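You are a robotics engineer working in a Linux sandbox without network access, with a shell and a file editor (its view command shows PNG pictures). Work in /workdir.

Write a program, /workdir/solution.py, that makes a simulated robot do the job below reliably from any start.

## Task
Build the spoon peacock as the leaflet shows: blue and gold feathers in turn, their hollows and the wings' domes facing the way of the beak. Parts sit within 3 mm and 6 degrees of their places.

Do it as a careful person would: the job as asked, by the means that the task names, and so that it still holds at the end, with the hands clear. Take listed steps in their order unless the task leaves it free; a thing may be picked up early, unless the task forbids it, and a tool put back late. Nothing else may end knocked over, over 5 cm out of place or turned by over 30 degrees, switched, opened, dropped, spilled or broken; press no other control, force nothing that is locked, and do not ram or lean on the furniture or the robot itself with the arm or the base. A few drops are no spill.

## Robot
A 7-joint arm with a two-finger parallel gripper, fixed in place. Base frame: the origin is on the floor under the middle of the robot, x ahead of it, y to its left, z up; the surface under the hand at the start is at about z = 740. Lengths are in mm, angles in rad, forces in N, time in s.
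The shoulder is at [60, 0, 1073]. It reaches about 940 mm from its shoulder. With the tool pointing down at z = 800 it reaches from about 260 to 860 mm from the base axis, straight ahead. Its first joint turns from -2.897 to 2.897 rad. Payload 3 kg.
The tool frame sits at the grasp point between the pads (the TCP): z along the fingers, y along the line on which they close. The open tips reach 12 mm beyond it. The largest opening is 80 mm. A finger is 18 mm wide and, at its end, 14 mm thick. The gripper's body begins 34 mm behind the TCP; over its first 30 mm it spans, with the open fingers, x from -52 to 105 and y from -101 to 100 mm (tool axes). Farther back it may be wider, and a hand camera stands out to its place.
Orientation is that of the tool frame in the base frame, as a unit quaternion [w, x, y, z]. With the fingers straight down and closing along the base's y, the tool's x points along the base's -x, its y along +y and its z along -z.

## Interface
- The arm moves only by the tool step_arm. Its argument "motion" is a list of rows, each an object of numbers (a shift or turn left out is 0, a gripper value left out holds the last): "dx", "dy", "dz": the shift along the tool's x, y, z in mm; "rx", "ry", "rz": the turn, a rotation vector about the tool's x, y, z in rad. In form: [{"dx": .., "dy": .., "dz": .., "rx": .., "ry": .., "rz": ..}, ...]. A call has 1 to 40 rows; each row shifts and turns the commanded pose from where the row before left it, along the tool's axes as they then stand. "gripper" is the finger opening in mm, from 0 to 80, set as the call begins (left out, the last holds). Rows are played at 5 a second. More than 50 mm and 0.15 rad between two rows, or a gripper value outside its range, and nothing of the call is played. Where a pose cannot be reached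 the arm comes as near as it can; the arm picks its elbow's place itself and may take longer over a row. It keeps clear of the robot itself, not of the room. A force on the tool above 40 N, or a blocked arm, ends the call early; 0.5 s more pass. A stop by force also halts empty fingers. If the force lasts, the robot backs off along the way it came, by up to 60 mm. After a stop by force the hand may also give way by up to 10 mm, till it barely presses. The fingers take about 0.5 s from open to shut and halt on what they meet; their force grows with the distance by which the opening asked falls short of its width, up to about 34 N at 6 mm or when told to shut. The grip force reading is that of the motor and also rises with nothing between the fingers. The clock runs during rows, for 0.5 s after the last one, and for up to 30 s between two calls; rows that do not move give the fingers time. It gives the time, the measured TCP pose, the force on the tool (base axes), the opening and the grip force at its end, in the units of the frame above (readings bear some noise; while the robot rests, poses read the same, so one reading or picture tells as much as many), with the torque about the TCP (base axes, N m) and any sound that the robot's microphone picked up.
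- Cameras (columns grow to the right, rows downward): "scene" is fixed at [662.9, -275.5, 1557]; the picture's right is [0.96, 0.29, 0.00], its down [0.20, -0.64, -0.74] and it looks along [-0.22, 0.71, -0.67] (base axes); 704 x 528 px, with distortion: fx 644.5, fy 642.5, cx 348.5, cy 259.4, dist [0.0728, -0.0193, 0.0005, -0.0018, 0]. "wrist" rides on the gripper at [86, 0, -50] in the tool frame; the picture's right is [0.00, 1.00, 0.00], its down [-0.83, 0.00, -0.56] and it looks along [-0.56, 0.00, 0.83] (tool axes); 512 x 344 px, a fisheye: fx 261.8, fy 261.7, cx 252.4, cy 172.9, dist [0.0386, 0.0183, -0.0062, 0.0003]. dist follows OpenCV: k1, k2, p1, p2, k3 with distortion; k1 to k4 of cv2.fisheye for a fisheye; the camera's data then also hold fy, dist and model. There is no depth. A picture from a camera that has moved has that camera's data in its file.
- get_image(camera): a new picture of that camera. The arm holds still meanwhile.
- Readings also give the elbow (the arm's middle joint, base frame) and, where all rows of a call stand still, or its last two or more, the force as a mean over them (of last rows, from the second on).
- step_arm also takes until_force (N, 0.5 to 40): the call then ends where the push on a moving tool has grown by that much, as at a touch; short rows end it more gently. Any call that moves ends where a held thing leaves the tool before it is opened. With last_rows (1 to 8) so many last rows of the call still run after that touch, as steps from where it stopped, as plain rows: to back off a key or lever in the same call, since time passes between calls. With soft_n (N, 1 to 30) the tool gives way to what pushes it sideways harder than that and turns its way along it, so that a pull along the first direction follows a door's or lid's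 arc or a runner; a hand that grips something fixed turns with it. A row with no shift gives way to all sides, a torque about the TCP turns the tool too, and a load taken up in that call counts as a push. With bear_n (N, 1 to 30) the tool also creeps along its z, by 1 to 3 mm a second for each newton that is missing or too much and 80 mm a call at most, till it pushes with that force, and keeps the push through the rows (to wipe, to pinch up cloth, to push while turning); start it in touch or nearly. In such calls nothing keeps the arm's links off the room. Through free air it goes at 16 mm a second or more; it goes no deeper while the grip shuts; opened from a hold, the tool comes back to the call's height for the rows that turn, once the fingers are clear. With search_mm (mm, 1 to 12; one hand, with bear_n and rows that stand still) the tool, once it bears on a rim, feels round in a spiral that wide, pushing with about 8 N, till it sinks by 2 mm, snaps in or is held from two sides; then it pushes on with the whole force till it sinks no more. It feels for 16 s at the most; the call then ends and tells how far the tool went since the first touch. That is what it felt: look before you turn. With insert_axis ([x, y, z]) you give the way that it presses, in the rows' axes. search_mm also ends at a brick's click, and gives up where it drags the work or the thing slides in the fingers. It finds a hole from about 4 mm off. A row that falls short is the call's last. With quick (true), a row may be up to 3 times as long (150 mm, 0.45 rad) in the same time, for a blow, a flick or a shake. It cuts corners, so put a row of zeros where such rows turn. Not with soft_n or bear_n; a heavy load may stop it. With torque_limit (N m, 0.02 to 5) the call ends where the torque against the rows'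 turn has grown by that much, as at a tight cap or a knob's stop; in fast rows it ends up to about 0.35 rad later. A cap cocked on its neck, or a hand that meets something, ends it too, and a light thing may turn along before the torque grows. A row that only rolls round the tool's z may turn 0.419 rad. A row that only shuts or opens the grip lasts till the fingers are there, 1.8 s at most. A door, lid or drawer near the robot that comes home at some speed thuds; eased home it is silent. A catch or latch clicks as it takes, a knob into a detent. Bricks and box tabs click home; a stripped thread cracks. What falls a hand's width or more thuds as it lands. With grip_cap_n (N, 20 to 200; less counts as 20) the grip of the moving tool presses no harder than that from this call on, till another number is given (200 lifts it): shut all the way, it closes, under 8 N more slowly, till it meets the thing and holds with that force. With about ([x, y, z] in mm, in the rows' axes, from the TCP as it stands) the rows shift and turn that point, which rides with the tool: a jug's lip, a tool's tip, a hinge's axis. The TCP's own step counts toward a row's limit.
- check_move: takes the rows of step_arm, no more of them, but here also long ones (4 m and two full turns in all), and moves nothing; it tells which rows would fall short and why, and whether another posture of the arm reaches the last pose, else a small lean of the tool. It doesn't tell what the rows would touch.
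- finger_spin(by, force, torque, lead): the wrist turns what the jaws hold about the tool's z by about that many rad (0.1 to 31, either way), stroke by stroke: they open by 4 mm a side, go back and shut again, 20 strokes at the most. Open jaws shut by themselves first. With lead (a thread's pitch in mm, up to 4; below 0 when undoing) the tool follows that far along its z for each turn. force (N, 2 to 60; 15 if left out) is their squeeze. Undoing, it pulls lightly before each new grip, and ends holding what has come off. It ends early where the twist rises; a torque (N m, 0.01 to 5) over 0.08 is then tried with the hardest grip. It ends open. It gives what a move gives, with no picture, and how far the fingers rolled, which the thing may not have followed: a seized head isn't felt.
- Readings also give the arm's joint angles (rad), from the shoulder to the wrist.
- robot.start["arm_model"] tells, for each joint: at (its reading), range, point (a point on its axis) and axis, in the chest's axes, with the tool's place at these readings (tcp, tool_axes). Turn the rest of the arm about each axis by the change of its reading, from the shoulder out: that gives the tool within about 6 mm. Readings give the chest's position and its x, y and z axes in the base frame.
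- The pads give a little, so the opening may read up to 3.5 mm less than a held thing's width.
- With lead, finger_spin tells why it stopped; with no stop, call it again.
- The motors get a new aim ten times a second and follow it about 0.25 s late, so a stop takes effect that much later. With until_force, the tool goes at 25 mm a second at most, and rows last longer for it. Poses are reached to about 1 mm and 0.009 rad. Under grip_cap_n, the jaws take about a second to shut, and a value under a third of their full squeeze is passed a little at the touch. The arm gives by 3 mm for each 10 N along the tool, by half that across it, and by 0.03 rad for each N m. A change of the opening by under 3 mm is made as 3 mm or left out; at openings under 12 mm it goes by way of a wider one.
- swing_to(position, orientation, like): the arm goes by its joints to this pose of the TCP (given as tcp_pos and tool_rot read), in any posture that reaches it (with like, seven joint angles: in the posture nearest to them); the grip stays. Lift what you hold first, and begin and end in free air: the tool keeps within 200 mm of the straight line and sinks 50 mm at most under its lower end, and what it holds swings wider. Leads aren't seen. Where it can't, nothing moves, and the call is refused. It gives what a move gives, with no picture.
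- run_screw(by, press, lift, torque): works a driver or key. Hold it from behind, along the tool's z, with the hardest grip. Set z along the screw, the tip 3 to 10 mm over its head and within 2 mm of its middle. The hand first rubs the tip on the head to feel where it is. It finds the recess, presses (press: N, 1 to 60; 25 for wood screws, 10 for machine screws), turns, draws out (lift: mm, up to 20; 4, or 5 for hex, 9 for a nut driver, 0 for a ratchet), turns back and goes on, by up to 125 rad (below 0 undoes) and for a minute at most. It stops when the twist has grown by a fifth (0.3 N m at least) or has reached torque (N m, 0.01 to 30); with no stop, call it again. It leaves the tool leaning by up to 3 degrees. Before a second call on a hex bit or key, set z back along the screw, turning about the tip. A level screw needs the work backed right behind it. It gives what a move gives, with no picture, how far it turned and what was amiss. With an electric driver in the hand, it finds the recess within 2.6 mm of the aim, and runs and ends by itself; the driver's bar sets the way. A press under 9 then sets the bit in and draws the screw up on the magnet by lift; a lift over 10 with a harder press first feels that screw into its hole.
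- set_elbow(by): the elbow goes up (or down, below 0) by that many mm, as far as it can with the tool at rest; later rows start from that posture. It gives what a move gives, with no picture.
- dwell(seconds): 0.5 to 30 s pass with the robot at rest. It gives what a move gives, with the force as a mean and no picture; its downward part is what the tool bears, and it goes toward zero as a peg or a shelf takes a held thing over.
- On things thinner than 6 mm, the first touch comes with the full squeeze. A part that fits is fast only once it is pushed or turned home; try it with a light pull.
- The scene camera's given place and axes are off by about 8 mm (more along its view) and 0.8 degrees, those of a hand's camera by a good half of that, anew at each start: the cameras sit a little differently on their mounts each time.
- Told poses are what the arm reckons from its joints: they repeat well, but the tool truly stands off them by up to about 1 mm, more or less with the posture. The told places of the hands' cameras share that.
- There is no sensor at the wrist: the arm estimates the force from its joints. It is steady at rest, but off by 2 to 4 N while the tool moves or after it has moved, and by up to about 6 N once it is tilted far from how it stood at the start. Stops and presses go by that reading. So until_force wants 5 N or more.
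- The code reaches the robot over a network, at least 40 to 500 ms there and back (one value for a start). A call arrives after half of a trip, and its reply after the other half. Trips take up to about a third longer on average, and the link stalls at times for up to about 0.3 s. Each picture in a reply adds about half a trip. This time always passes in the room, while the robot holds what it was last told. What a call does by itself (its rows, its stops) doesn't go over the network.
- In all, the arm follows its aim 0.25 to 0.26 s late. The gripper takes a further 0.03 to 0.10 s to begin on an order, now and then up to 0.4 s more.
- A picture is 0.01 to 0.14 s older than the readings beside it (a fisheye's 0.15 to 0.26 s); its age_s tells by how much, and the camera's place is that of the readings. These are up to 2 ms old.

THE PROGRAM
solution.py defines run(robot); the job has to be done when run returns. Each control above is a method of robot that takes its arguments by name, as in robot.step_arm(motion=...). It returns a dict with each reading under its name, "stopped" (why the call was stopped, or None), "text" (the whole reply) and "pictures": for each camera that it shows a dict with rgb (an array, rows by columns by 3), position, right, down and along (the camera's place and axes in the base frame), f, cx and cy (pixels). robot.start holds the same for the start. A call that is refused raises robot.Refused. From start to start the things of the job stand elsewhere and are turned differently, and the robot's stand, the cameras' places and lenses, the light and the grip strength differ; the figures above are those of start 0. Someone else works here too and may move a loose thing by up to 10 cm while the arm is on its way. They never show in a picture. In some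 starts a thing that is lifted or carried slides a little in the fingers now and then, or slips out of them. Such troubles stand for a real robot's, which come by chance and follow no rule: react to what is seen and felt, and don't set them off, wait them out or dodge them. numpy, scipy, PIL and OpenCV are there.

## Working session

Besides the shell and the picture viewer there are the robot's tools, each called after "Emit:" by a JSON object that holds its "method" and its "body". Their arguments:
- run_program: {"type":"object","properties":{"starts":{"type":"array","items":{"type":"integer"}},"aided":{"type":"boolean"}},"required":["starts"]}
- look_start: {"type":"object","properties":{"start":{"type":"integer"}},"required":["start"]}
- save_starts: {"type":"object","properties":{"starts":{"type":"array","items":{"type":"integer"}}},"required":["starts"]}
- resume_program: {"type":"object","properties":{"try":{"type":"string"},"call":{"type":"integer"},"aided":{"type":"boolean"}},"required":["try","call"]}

Start 0 reads:
time: 0.0
tcp_pos: [137.5, 456.2, 1024.0]
tool_rot: [0.0, 0.0, 1.0, 0.0]
force: [0.0, 0.0, 0.0]
moment: [0.0, 0.0, 0.0]
opening: 80.1
grasp_force: 0.0
joint angles: [1.381, -0.195, 0.021, 2.419, 0.005, 0.916, 1.4]
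elbow: [61.8, 20.1, 1399.0]
chest position: [-0.1, -0.0, 1073.0]
chest axes: [[1.0, 0.0, 0.0], [0.0, 1.0, 0.0], [0.0, 0.0, 1.0]]
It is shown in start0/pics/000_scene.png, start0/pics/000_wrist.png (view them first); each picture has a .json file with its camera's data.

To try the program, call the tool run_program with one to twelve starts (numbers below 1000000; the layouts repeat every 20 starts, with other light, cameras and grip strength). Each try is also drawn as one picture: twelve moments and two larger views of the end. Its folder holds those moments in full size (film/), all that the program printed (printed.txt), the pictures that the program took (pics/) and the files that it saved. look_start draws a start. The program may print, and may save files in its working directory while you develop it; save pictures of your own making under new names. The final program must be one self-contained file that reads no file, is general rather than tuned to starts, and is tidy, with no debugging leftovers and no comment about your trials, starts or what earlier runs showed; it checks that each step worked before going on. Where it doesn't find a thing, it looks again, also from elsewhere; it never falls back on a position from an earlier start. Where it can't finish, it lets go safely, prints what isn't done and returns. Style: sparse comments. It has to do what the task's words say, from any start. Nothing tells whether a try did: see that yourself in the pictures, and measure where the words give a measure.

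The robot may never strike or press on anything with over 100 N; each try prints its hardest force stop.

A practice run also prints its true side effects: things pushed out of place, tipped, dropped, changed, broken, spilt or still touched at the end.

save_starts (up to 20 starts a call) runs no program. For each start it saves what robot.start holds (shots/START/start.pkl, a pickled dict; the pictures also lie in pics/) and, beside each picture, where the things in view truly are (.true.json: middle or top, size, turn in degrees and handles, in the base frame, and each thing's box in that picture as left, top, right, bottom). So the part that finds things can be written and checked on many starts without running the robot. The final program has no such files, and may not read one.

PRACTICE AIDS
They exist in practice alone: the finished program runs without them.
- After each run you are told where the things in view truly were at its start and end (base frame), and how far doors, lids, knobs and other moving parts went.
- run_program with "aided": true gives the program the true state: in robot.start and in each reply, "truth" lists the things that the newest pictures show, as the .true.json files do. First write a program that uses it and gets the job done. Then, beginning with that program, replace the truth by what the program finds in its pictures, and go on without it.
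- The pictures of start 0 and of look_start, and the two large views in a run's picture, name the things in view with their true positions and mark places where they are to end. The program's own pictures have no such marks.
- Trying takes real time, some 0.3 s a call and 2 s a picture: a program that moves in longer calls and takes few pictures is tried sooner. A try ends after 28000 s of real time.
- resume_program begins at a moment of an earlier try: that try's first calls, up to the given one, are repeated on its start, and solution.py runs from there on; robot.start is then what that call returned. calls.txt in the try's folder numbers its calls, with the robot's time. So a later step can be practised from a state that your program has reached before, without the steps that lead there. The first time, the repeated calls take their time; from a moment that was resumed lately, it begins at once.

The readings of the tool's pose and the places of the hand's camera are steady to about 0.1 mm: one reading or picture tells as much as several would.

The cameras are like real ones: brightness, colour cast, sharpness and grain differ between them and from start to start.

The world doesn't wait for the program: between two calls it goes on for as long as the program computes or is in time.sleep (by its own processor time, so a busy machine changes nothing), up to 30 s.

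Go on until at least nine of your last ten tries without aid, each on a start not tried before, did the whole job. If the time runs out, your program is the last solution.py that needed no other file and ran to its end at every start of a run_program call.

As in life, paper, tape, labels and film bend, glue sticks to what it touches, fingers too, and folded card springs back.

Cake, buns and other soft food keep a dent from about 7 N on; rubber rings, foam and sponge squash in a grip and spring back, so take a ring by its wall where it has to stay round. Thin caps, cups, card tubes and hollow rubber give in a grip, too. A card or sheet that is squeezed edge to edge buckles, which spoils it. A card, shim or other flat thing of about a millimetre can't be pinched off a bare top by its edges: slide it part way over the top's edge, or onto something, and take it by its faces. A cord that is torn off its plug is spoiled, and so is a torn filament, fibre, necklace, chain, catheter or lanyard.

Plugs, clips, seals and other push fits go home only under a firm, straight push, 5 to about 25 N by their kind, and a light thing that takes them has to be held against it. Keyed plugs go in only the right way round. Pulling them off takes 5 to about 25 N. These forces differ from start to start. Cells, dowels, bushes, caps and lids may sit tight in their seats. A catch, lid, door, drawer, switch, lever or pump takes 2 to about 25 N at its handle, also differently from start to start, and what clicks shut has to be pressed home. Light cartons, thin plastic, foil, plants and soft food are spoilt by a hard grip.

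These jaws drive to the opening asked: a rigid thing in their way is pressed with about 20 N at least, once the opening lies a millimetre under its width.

```bash
cd /workdir; ls -laR . | head -50; cat start0/pics/*.json; nproc; free -g; python3 -c "import cv2, scipy, numpy; print(cv2.__version__, scipy.__version__, numpy.__version__)"; pip list 2>/dev/null
```

```text
.:
total 16
drwxr-xr-x  4 agent agent 4096 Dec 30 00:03 .
drwxr-xr-x 22 root  root  4096 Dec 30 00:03 ..
drwxr-xr-x  2 agent agent 4096 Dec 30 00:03 pics
drwxr-xr-x  3 agent agent 4096 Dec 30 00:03 start0

./pics:
total 8
drwxr-xr-x 2 agent agent 4096 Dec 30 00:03 .
drwxr-xr-x 4 agent agent 4096 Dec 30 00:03 ..

./start0:
total 12
drwxr-xr-x 3 agent agent 4096 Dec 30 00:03 .
drwxr-xr-x 4 agent agent 4096 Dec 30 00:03 ..
drwxr-xr-x 2 agent agent 4096 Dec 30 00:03 pics

./start0/pics:
total 800
drwxr-xr-x 2 agent agent   4096 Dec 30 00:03 .
drwxr-xr-x 3 agent agent   4096 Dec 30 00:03 ..
-rw-r--r-- 1 agent agent    273 Jan  1  1970 000_scene.json
-rw-r--r-- 1 agent agent 527448 Jan  1  1970 000_scene.png
-rw-r--r-- 1 agent agent    268 Jan  1  1970 000_wrist.json
-rw-r--r-- 1 agent agent 270923 Jan  1  1970 000_wrist.png
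{"position": [662.9, -275.5, 1557.0], "right": [0.9564, 0.2919, 0.0], "down": [0.1953, -0.64, -0.7431], "along": [-0.2169, 0.7107, -0.6692], "f": 644.5, "cx": 348.5, "cy": 259.4, "fy": 642.5, "dist": [0.0728, -0.0193, 0.0005, -0.0018, 0], "model": "radial", "age_s": 0.068}{"position": [51.1, 455.5, 1074.9], "right": [0.0018, 1.0, 0.0021], "down": [0.8275, -0.0028, 0.5615], "along": [0.5615, 0.0008, -0.8275], "f": 261.8, "cx": 252.4, "cy": 172.9, "fy": 261.7, "dist": [0.0386, 0.0183, -0.0062, 0.0003], "model": "fisheye", "age_s": 0.195}2
               total        used        free      shared  buff/cache   available
Mem:               3           0           3           0           0           3
Swap:              0           0           0
4.12.0 1.16.1 2.3.5
```

View /workdir/start0/pics/000_scene.png

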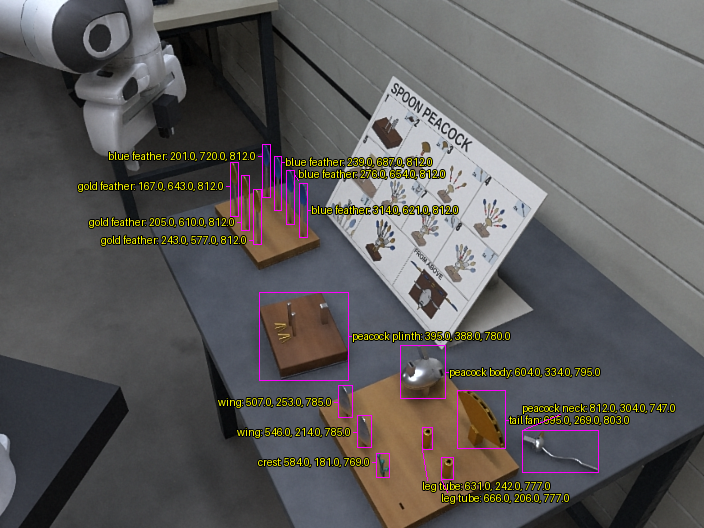

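View /workdir/start0/pics/000_wrist.png

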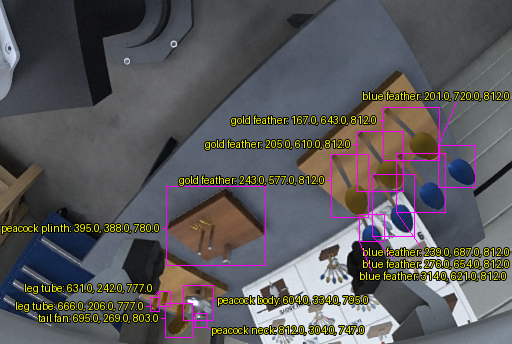

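Emit:
{"method": "save_starts", "body": {"starts": [0,1,2,3,4,5,6,7,8,9,10,11,12,13,14,15,16,17,18,19]}}

```text
shots/0: start.pkl, pics/000_scene.true.json, pics/000_wrist.true.json
shots/1: start.pkl, pics/000_scene.true.json, pics/000_wrist.true.json
shots/2: start.pkl, pics/000_scene.true.json, pics/000_wrist.true.json
shots/3: start.pkl, pics/000_scene.true.json, pics/000_wrist.true.json
shots/4: start.pkl, pics/000_scene.true.json, pics/000_wrist.true.json
shots/5: start.pkl, pics/000_scene.true.json, pics/000_wrist.true.json
shots/6: start.pkl, pics/000_scene.true.json, pics/000_wrist.true.json
shots/7: start.pkl, pics/000_scene.true.json, pics/000_wrist.true.json
shots/8: start.pkl, pics/000_scene.true.json, pics/000_wrist.true.json
shots/9: start.pkl, pics/000_scene.true.json, pics/000_wrist.true.json
shots/10: start.pkl, pics/000_scene.true.json, pics/000_wrist.true.json
shots/11: start.pkl, pics/000_scene.true.json, pics/000_wrist.true.json
shots/12: start.pkl, pics/000_scene.true.json, pics/000_wrist.true.json
shots/13: start.pkl, pics/000_scene.true.json, pics/000_wrist.true.json
shots/14: start.pkl, pics/000_scene.true.json, pics/000_wrist.true.json
shots/15: start.pkl, pics/000_scene.true.json, pics/000_wrist.true.json
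shots/16: start.pkl, pics/000_scene.true.json, pics/000_wrist.true.json
shots/17: start.pkl, pics/000_scene.true.json, pics/000_wrist.true.json
shots/18: start.pkl, pics/000_scene.true.json, pics/000_wrist.true.json
shots/19: start.pkl, pics/000_scene.true.json, pics/000_wrist.true.json
```

```bash
cd /workdir; ls -R shots/0; cat shots/0/pics/000_scene.true.json; echo; python3 -c "
import pickle
d=pickle.load(open('shots/0/start.pkl','rb'))
for k,v in d.items():
    if k=='pictures':
        for c,p in v.items():
            print(c,{a:(b if a!='rgb' else b.shape) for a,b in p.items()})
    else: print(k,repr(v))
"
```

```text
shots/0:
pics
start.pkl

shots/0/pics:
000_scene.json
000_scene.png
000_scene.true.json
000_wrist.json
000_wrist.png
000_wrist.true.json
{"time_s": 0.0, "things": [{"name": "peacock plinth", "centre": [395.0, 388.0, 780.0], "size": [140.0, 110.0, 80.0], "yaw": -53.0, "tilt": 0, "foot_top_z": [740.0, 820.0], "box": [259, 292, 348, 380]}, {"name": "tail fan", "centre": [695.0, 269.0, 803.0], "size": [97.0, 15.0, 82.0], "yaw": -45.0, "tilt": 0, "foot_top_z": [762.0, 844.0], "box": [457, 390, 505, 448]}, {"name": "blue feather", "centre": [201.0, 720.0, 812.0], "size": [28.0, 7.0, 136.0], "yaw": -41.0, "tilt": 3, "foot_top_z": [744.0, 880.0], "box": [262, 144, 270, 197]}, {"name": "gold feather", "centre": [167.0, 643.0, 812.0], "size": [28.0, 7.0, 136.0], "yaw": -41.0, "tilt": 3, "foot_top_z": [744.0, 880.0], "box": [230, 162, 238, 216]}, {"name": "blue feather", "centre": [239.0, 687.0, 812.0], "size": [28.0, 7.0, 136.0], "yaw": -41.0, "tilt": 3, "foot_top_z": [744.0, 880.0], "box": [274, 156, 281, 210]}, {"name": "gold feather", "centre": [205.0, 610.0, 812.0], "size": [28.0, 7.0, 136.0], "yaw": -41.0, "tilt": 3, "foot_top_z": [744.0, 880.0], "box":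 [241, 175, 249, 230]}, {"name": "blue feather", "centre": [276.0, 654.0, 812.0], "size": [28.0, 7.0, 136.0], "yaw": -41.0, "tilt": 3, "foot_top_z": [744.0, 880.0], "box": [286, 170, 294, 224]}, {"name": "gold feather", "centre": [243.0, 577.0, 812.0], "size": [28.0, 7.0, 136.0], "yaw": -41.0, "tilt": 3, "foot_top_z": [744.0, 880.0], "box": [253, 189, 261, 244]}, {"name": "blue feather", "centre": [314.0, 621.0, 812.0], "size": [28.0, 7.0, 136.0], "yaw": -41.0, "tilt": 3, "foot_top_z": [744.0, 880.0], "box": [299, 183, 307, 237]}, {"name": "leg tube", "centre": [631.0, 242.0, 777.0], "size": [12.0, 12.0, 34.0], "yaw": -45.0, "tilt": 0, "foot_top_z": [760.0, 794.0], "box": [422, 427, 432, 449]}, {"name": "leg tube", "centre": [666.0, 206.0, 777.0], "size": [12.0, 12.0, 34.0], "yaw": -45.0, "tilt": 0, "foot_top_z": [760.0, 794.0], "box": [441, 457, 453, 479]}, {"name": "peacock body", "centre": [604.0, 334.0, 795.0], "size": [66.0, 70.0, 70.0], "yaw": -45.0, "tilt": 0, "foot_top_z": [760.0, 830.0], "box": [400, 345, 445, 398]}, {"name": "wing", "centre": [507.0, 253.0, 785.0], "size": [36.0, 9.0, 82.0], "yaw": -45.0, "tilt": 3, "foot_top_z": [744.0, 826.0], "box": [338, 385, 352, 417]}, {"name": "wing", "centre": [546.0, 214.0, 785.0], "size": [36.0, 9.0, 82.0], "yaw": -45.0, "tilt": 3, "foot_top_z": [744.0, 826.0], "box": [357, 415, 371, 447]}, {"name": "peacock neck", "centre": [812.0, 304.0, 747.0], "size": [16.0, 36.0, 102.0], "yaw": 104.0, "tilt": 88, "foot_top_z": [736.0, 759.0], "box": [522, 430, 598, 472]}, {"name": "crest", "centre": [584.0, 181.0, 769.0], "size": [27.0, 5.0, 50.0], "yaw": -45.0, "tilt": 1, "foot_top_z": [744.0, 794.0], "box": [376, 453, 389, 477]}]}
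stopped None
text 'time: 0.0\ntcp_pos: [137.5, 456.2, 1024.0]\ntool_rot: [0.0, 0.0, 1.0, 0.0]\nforce: [0.0, 0.0, 0.0]\nmoment: [0.0, 0.0, 0.0]\nopening: 80.1\ngrasp_force: 0.0\njoint angles: [1.381, -0.195, 0.021, 2.419, 0.005, 0.916, 1.4]\nelbow: [61.8, 20.1, 1399.0]\nchest position: [-0.1, -0.0, 1073.0]\nchest axes: [[1.0, 0.0, 0.0], [0.0, 1.0, 0.0], [0.0, 0.0, 1.0]]'
time 0.0
tcp_pos [137.5, 456.2, 1024.0]
tool_rot [0.0, 0.0, 1.0, 0.0]
force [0.0, 0.0, 0.0]
moment [0.0, 0.0, 0.0]
opening 80.1
grasp_force 0.0
joint angles [1.381, -0.195, 0.021, 2.419, 0.005, 0.916, 1.4]
elbow [61.8, 20.1, 1399.0]
chest position [-0.1, -0.0, 1073.0]
chest axes [[1.0, 0.0, 0.0], [0.0, 1.0, 0.0], [0.0, 0.0, 1.0]]
scene {'position': array([ 662.9, -275.5, 1557. ]), 'right': array([0.9564, 0.2919, 0.    ]), 'down': array([ 0.1953, -0.64  , -0.7431]), 'along': array([-0.2169,  0.7107, -0.6692]), 'f': 644.5, 'cx': 348.5, 'cy': 259.4, 'fy': 642.5, 'dist': array([ 0.0728, -0.0193,  0.0005, -0.0018,  0.    ]), 'model': 'radial', 'age_s': 0.068, 'rgb': (528, 704, 3)}
wrist {'position': array([  51.1,  455.5, 1074.9]), 'right': array([0.0018, 1.    , 0.0021]), 'down': array([ 0.8275, -0.0028,  0.5615]), 'along': array([ 5.615e-01,  8.000e-04, -8.275e-01]), 'f': 261.8, 'cx': 252.4, 'cy': 172.9, 'fy': 261.7, 'dist': array([ 0.0386,  0.0183, -0.0062,  0.0003]), 'model': 'fisheye', 'age_s': 0.195, 'rgb': (344, 512, 3)}
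arm_model {'at': [1.38056, -0.19495, 0.02112, 2.41938, 0.00489, 0.91682, 1.39906], 'range': [[-2.86234, 2.86234], [-1.72788, 1.72788], [-2.86234, 2.86234], [0.10472, 3.03687], [-2.86234, 2.86234], [-0.57596, 3.12414], [-3.64774, 2.07694]], 'point': [[60.0, 0.0, 0.0], [60.0, 0.0, 0.0], [48.4, -60.1, 310.0], [62.0, 19.7, 326.0], [122.6, 369.5, 158.0], [122.6, 369.5, 158.0], [137.7, 456.2, 51.0]], 'axis': [[0.0, 0.0, 1.0], [-0.982, 0.1891, 0.0], [-0.0366, -0.1902, 0.9811], [-0.9857, 0.1687, -0.0041], [0.1364, 0.7821, -0.6081], [-0.9852, 0.1717, -0.0002], [0.0002, 0.0002, -1.0]], 'slides': [False, False, False, False, False, False, False], 'tcp': [137.7, 456.2, -49.0], 'tool_axes': [[-1.0, 0.0007, -0.0002], [0.0007, 1.0, 0.0002], [0.0002, 0.0002, -1.0]]}
```

```bash
cd /workdir; mkdir -p v; python3 -c "
import cv2, numpy as np
im=cv2.imread('shots/0/pics/000_scene.png')
cv2.imwrite('v/a.png',cv2.resize(im[60:360,310:560],None,fx=4,fy=4,interpolation=cv2.INTER_CUBIC))
cv2.imwrite('v/b.png',cv2.resize(im[270:528,240:620],None,fx=3.5,fy=3.5,interpolation=cv2.INTER_CUBIC))
ims=[cv2.imread(f'shots/{i}/pics/000_scene.png') for i in range(20)]
for k in range(0,20,4):
    cv2.imwrite(f'v/m{k//4}.png',np.vstack([np.hstack(ims[k:k+2]),np.hstack(ims[k+2:k+4])]))
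"
python3 - <<'E'
import json,pickle
for i in range(20):
    d=pickle.load(open(f'/workdir/shots/{i}/start.pkl','rb'))
    print(i,d['tcp_pos'],d['tool_rot'],d['pictures']['scene']['position'],d['pictures']['scene']['rgb'].shape,d['pictures']['wrist']['rgb'].shape,d['pictures']['wrist']['f'],d['chest position'],d['arm_model']['point'][0])
    t=json.load(open(f'/workdir/shots/{i}/pics/000_scene.true.json'))
    for x in t['things']:
        print('   ',x['name'],x['centre'],x['size'],x['yaw'],x['tilt'],x['foot_top_z'])
    if i>2: break
E
```

```text
0 [137.5, 456.2, 1024.0] [0.0, 0.0, 1.0, 0.0] [ 662.9 -275.5 1557. ] (528, 704, 3) (344, 512, 3) 261.8 [-0.1, -0.0, 1073.0] [60.0, 0.0, 0.0]
    peacock plinth [395.0, 388.0, 780.0] [140.0, 110.0, 80.0] -53.0 0 [740.0, 820.0]
    tail fan [695.0, 269.0, 803.0] [97.0, 15.0, 82.0] -45.0 0 [762.0, 844.0]
    blue feather [201.0, 720.0, 812.0] [28.0, 7.0, 136.0] -41.0 3 [744.0, 880.0]
    gold feather [167.0, 643.0, 812.0] [28.0, 7.0, 136.0] -41.0 3 [744.0, 880.0]
    blue feather [239.0, 687.0, 812.0] [28.0, 7.0, 136.0] -41.0 3 [744.0, 880.0]
    gold feather [205.0, 610.0, 812.0] [28.0, 7.0, 136.0] -41.0 3 [744.0, 880.0]
    blue feather [276.0, 654.0, 812.0] [28.0, 7.0, 136.0] -41.0 3 [744.0, 880.0]
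    gold feather [243.0, 577.0, 812.0] [28.0, 7.0, 136.0] -41.0 3 [744.0, 880.0]
    blue feather [314.0, 621.0, 812.0] [28.0, 7.0, 136.0] -41.0 3 [744.0, 880.0]
    leg tube [631.0, 242.0, 777.0] [12.0, 12.0, 34.0] -45.0 0 [760.0, 794.0]
    leg tube [666.0, 206.0, 777.0] [12.0, 12.0, 34.0] -45.0 0 [760.0, 794.0]
    peacock body [604.0, 334.0, 795.0] [66.0, 70.0, 70.0] -45.0 0 [760.0, 830.0]
    wing [507.0, 253.0, 785.0] [36.0, 9.0, 82.0] -45.0 3 [744.0, 826.0]
    wing [546.0, 214.0, 785.0] [36.0, 9.0, 82.0] -45.0 3 [744.0, 826.0]
    peacock neck [812.0, 304.0, 747.0] [16.0, 36.0, 102.0] 104.0 88 [736.0, 759.0]
    crest [584.0, 181.0, 769.0] [27.0, 5.0, 50.0] -45.0 1 [744.0, 794.0]
1 [346.3, -236.4, 1048.1] [0.0, -0.001, 1.0, 0.0] [ 300.7  180.  1686. ] (528, 704, 3) (344, 512, 3) 261.8 [-0.1, -0.1, 1073.0] [60.0, 0.0, 0.0]
    peacock plinth [571.0, -95.0, 780.0] [140.0, 110.0, 80.0] 28.0 0 [740.0, 820.0]
    tail fan [598.0, -373.0, 803.0] [97.0, 15.0, 82.0] -88.0 0 [762.0, 844.0]
    blue feather [498.0, 217.0, 812.0] [28.0, 7.0, 136.0] -60.0 3 [744.0, 880.0]
    gold feather [441.0, 156.0, 812.0] [28.0, 7.0, 136.0] -60.0 3 [744.0, 880.0]
    blue feather [523.0, 174.0, 812.0] [28.0, 7.0, 136.0] -60.0 3 [744.0, 880.0]
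    gold feather [466.0, 112.0, 812.0] [28.0, 7.0, 136.0] -60.0 3 [744.0, 880.0]
    blue feather [548.0, 131.0, 812.0] [28.0, 7.0, 136.0] -60.0 3 [744.0, 880.0]
    gold feather [491.0, 69.0, 812.0] [28.0, 7.0, 136.0] -60.0 3 [744.0, 880.0]
    blue feather [573.0, 87.0, 812.0] [28.0, 7.0, 136.0] -60.0 3 [744.0, 880.0]
    leg tube [533.0, -350.0, 777.0] [12.0, 12.0, 34.0] -88.0 0 [760.0, 794.0]
    leg tube [534.0, -400.0, 777.0] [12.0, 12.0, 34.0] -88.0 0 [760.0, 794.0]
    peacock body [575.0, -264.0, 795.0] [66.0, 70.0, 70.0] -88.0 0 [760.0, 830.0]
    wing [450.0, -258.0, 785.0] [36.0, 9.0, 82.0] -88.0 3 [744.0, 826.0]
    wing [451.0, -313.0, 785.0] [36.0, 9.0, 82.0] -88.0 3 [744.0, 826.0]
    peacock neck [361.0, -124.0, 747.0] [16.0, 36.0, 102.0] 123.0 88 [736.0, 759.0]
    crest [457.0, -363.0, 769.0] [27.0, 5.0, 50.0] -88.0 1 [744.0, 794.0]
2 [456.0, -68.2, 991.2] [0.001, -0.002, 1.0, 0.0] [  92.5  -91.3 2035.9] (528, 704, 3) (344, 512, 3) 261.8 [0.2, 0.2, 1073.1] [60.0, 0.0, 0.0]
    peacock plinth [586.0, 64.0, 780.0] [140.0, 110.0, 80.0] -98.0 0 [740.0, 820.0]
    tail fan [568.0, -288.0, 803.0] [97.0, 15.0, 82.0] -104.0 0 [762.0, 844.0]
    blue feather [661.0, 332.0, 812.0] [28.0, 7.0, 136.0] -105.0 3 [744.0, 880.0]
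    gold feather [577.0, 328.0, 812.0] [28.0, 7.0, 136.0] -105.0 3 [744.0, 880.0]
    blue feather [648.0, 283.0, 812.0] [28.0, 7.0, 136.0] -105.0 3 [744.0, 880.0]
    gold feather [564.0, 279.0, 812.0] [28.0, 7.0, 136.0] -105.0 3 [744.0, 880.0]
    blue feather [635.0, 235.0, 812.0] [28.0, 7.0, 136.0] -105.0 3 [744.0, 880.0]
    gold feather [552.0, 231.0, 812.0] [28.0, 7.0, 136.0] -105.0 3 [744.0, 880.0]
    blue feather [623.0, 186.0, 812.0] [28.0, 7.0, 136.0] -105.0 3 [744.0, 880.0]
    leg tube [511.0, -248.0, 777.0] [12.0, 12.0, 34.0] -104.0 0 [760.0, 794.0]
    leg tube [499.0, -296.0, 777.0] [12.0, 12.0, 34.0] -104.0 0 [760.0, 794.0]
    peacock body [576.0, -177.0, 795.0] [66.0, 70.0, 70.0] -104.0 0 [760.0, 830.0]
    wing [457.0, -136.0, 785.0] [36.0, 9.0, 82.0] -104.0 3 [744.0, 826.0]
    wing [443.0, -189.0, 785.0] [36.0, 9.0, 82.0] -104.0 3 [744.0, 826.0]
    peacock neck [353.0, 14.0, 747.0] [16.0, 36.0, 102.0] -83.0 88 [735.0, 759.0]
    crest [435.0, -239.0, 769.0] [27.0, 5.0, 50.0] -104.0 1 [744.0, 794.0]
3 [478.5, -158.3, 1062.4] [0.0, 0.0, 1.0, 0.0] [ 319.3  155.3 1772.7] (528, 704, 3) (344, 512, 3) 261.8 [0.0, 0.1, 1073.1] [60.0, 0.0, 0.0]
    peacock plinth [539.0, 323.0, 780.0] [140.0, 110.0, 80.0] 156.0 0 [740.0, 820.0]
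    tail fan [776.0, 90.0, 803.0] [97.0, 15.0, 82.0] -48.0 0 [762.0, 844.0]
    blue feather [416.0, 631.0, 812.0] [28.0, 7.0, 136.0] -72.0 3 [744.0, 880.0]
    gold feather [348.0, 582.0, 812.0] [28.0, 7.0, 136.0] -72.0 3 [744.0, 880.0]
    blue feather [431.0, 583.0, 812.0] [28.0, 7.0, 136.0] -72.0 3 [744.0, 880.0]
    gold feather [363.0, 535.0, 812.0] [28.0, 7.0, 136.0] -72.0 3 [744.0, 880.0]
    blue feather [447.0, 535.0, 812.0] [28.0, 7.0, 136.0] -72.0 3 [744.0, 880.0]
    gold feather [378.0, 487.0, 812.0] [28.0, 7.0, 136.0] -72.0 3 [744.0, 880.0]
    blue feather [462.0, 488.0, 812.0] [28.0, 7.0, 136.0] -72.0 3 [744.0, 880.0]
    leg tube [711.0, 64.0, 777.0] [12.0, 12.0, 34.0] -48.0 0 [760.0, 794.0]
    leg tube [744.0, 27.0, 777.0] [12.0, 12.0, 34.0] -48.0 0 [760.0, 794.0]
    peacock body [687.0, 158.0, 795.0] [66.0, 70.0, 70.0] -48.0 0 [760.0, 830.0]
    wing [587.0, 81.0, 785.0] [36.0, 9.0, 82.0] -48.0 3 [744.0, 826.0]
    wing [624.0, 40.0, 785.0] [36.0, 9.0, 82.0] -48.0 3 [744.0, 826.0]
    peacock neck [699.0, 308.0, 747.0] [16.0, 36.0, 102.0] 174.0 88 [736.0, 759.0]
    crest [662.0, 6.0, 769.0] [27.0, 5.0, 50.0] -48.0 1 [744.0, 794.0]
```

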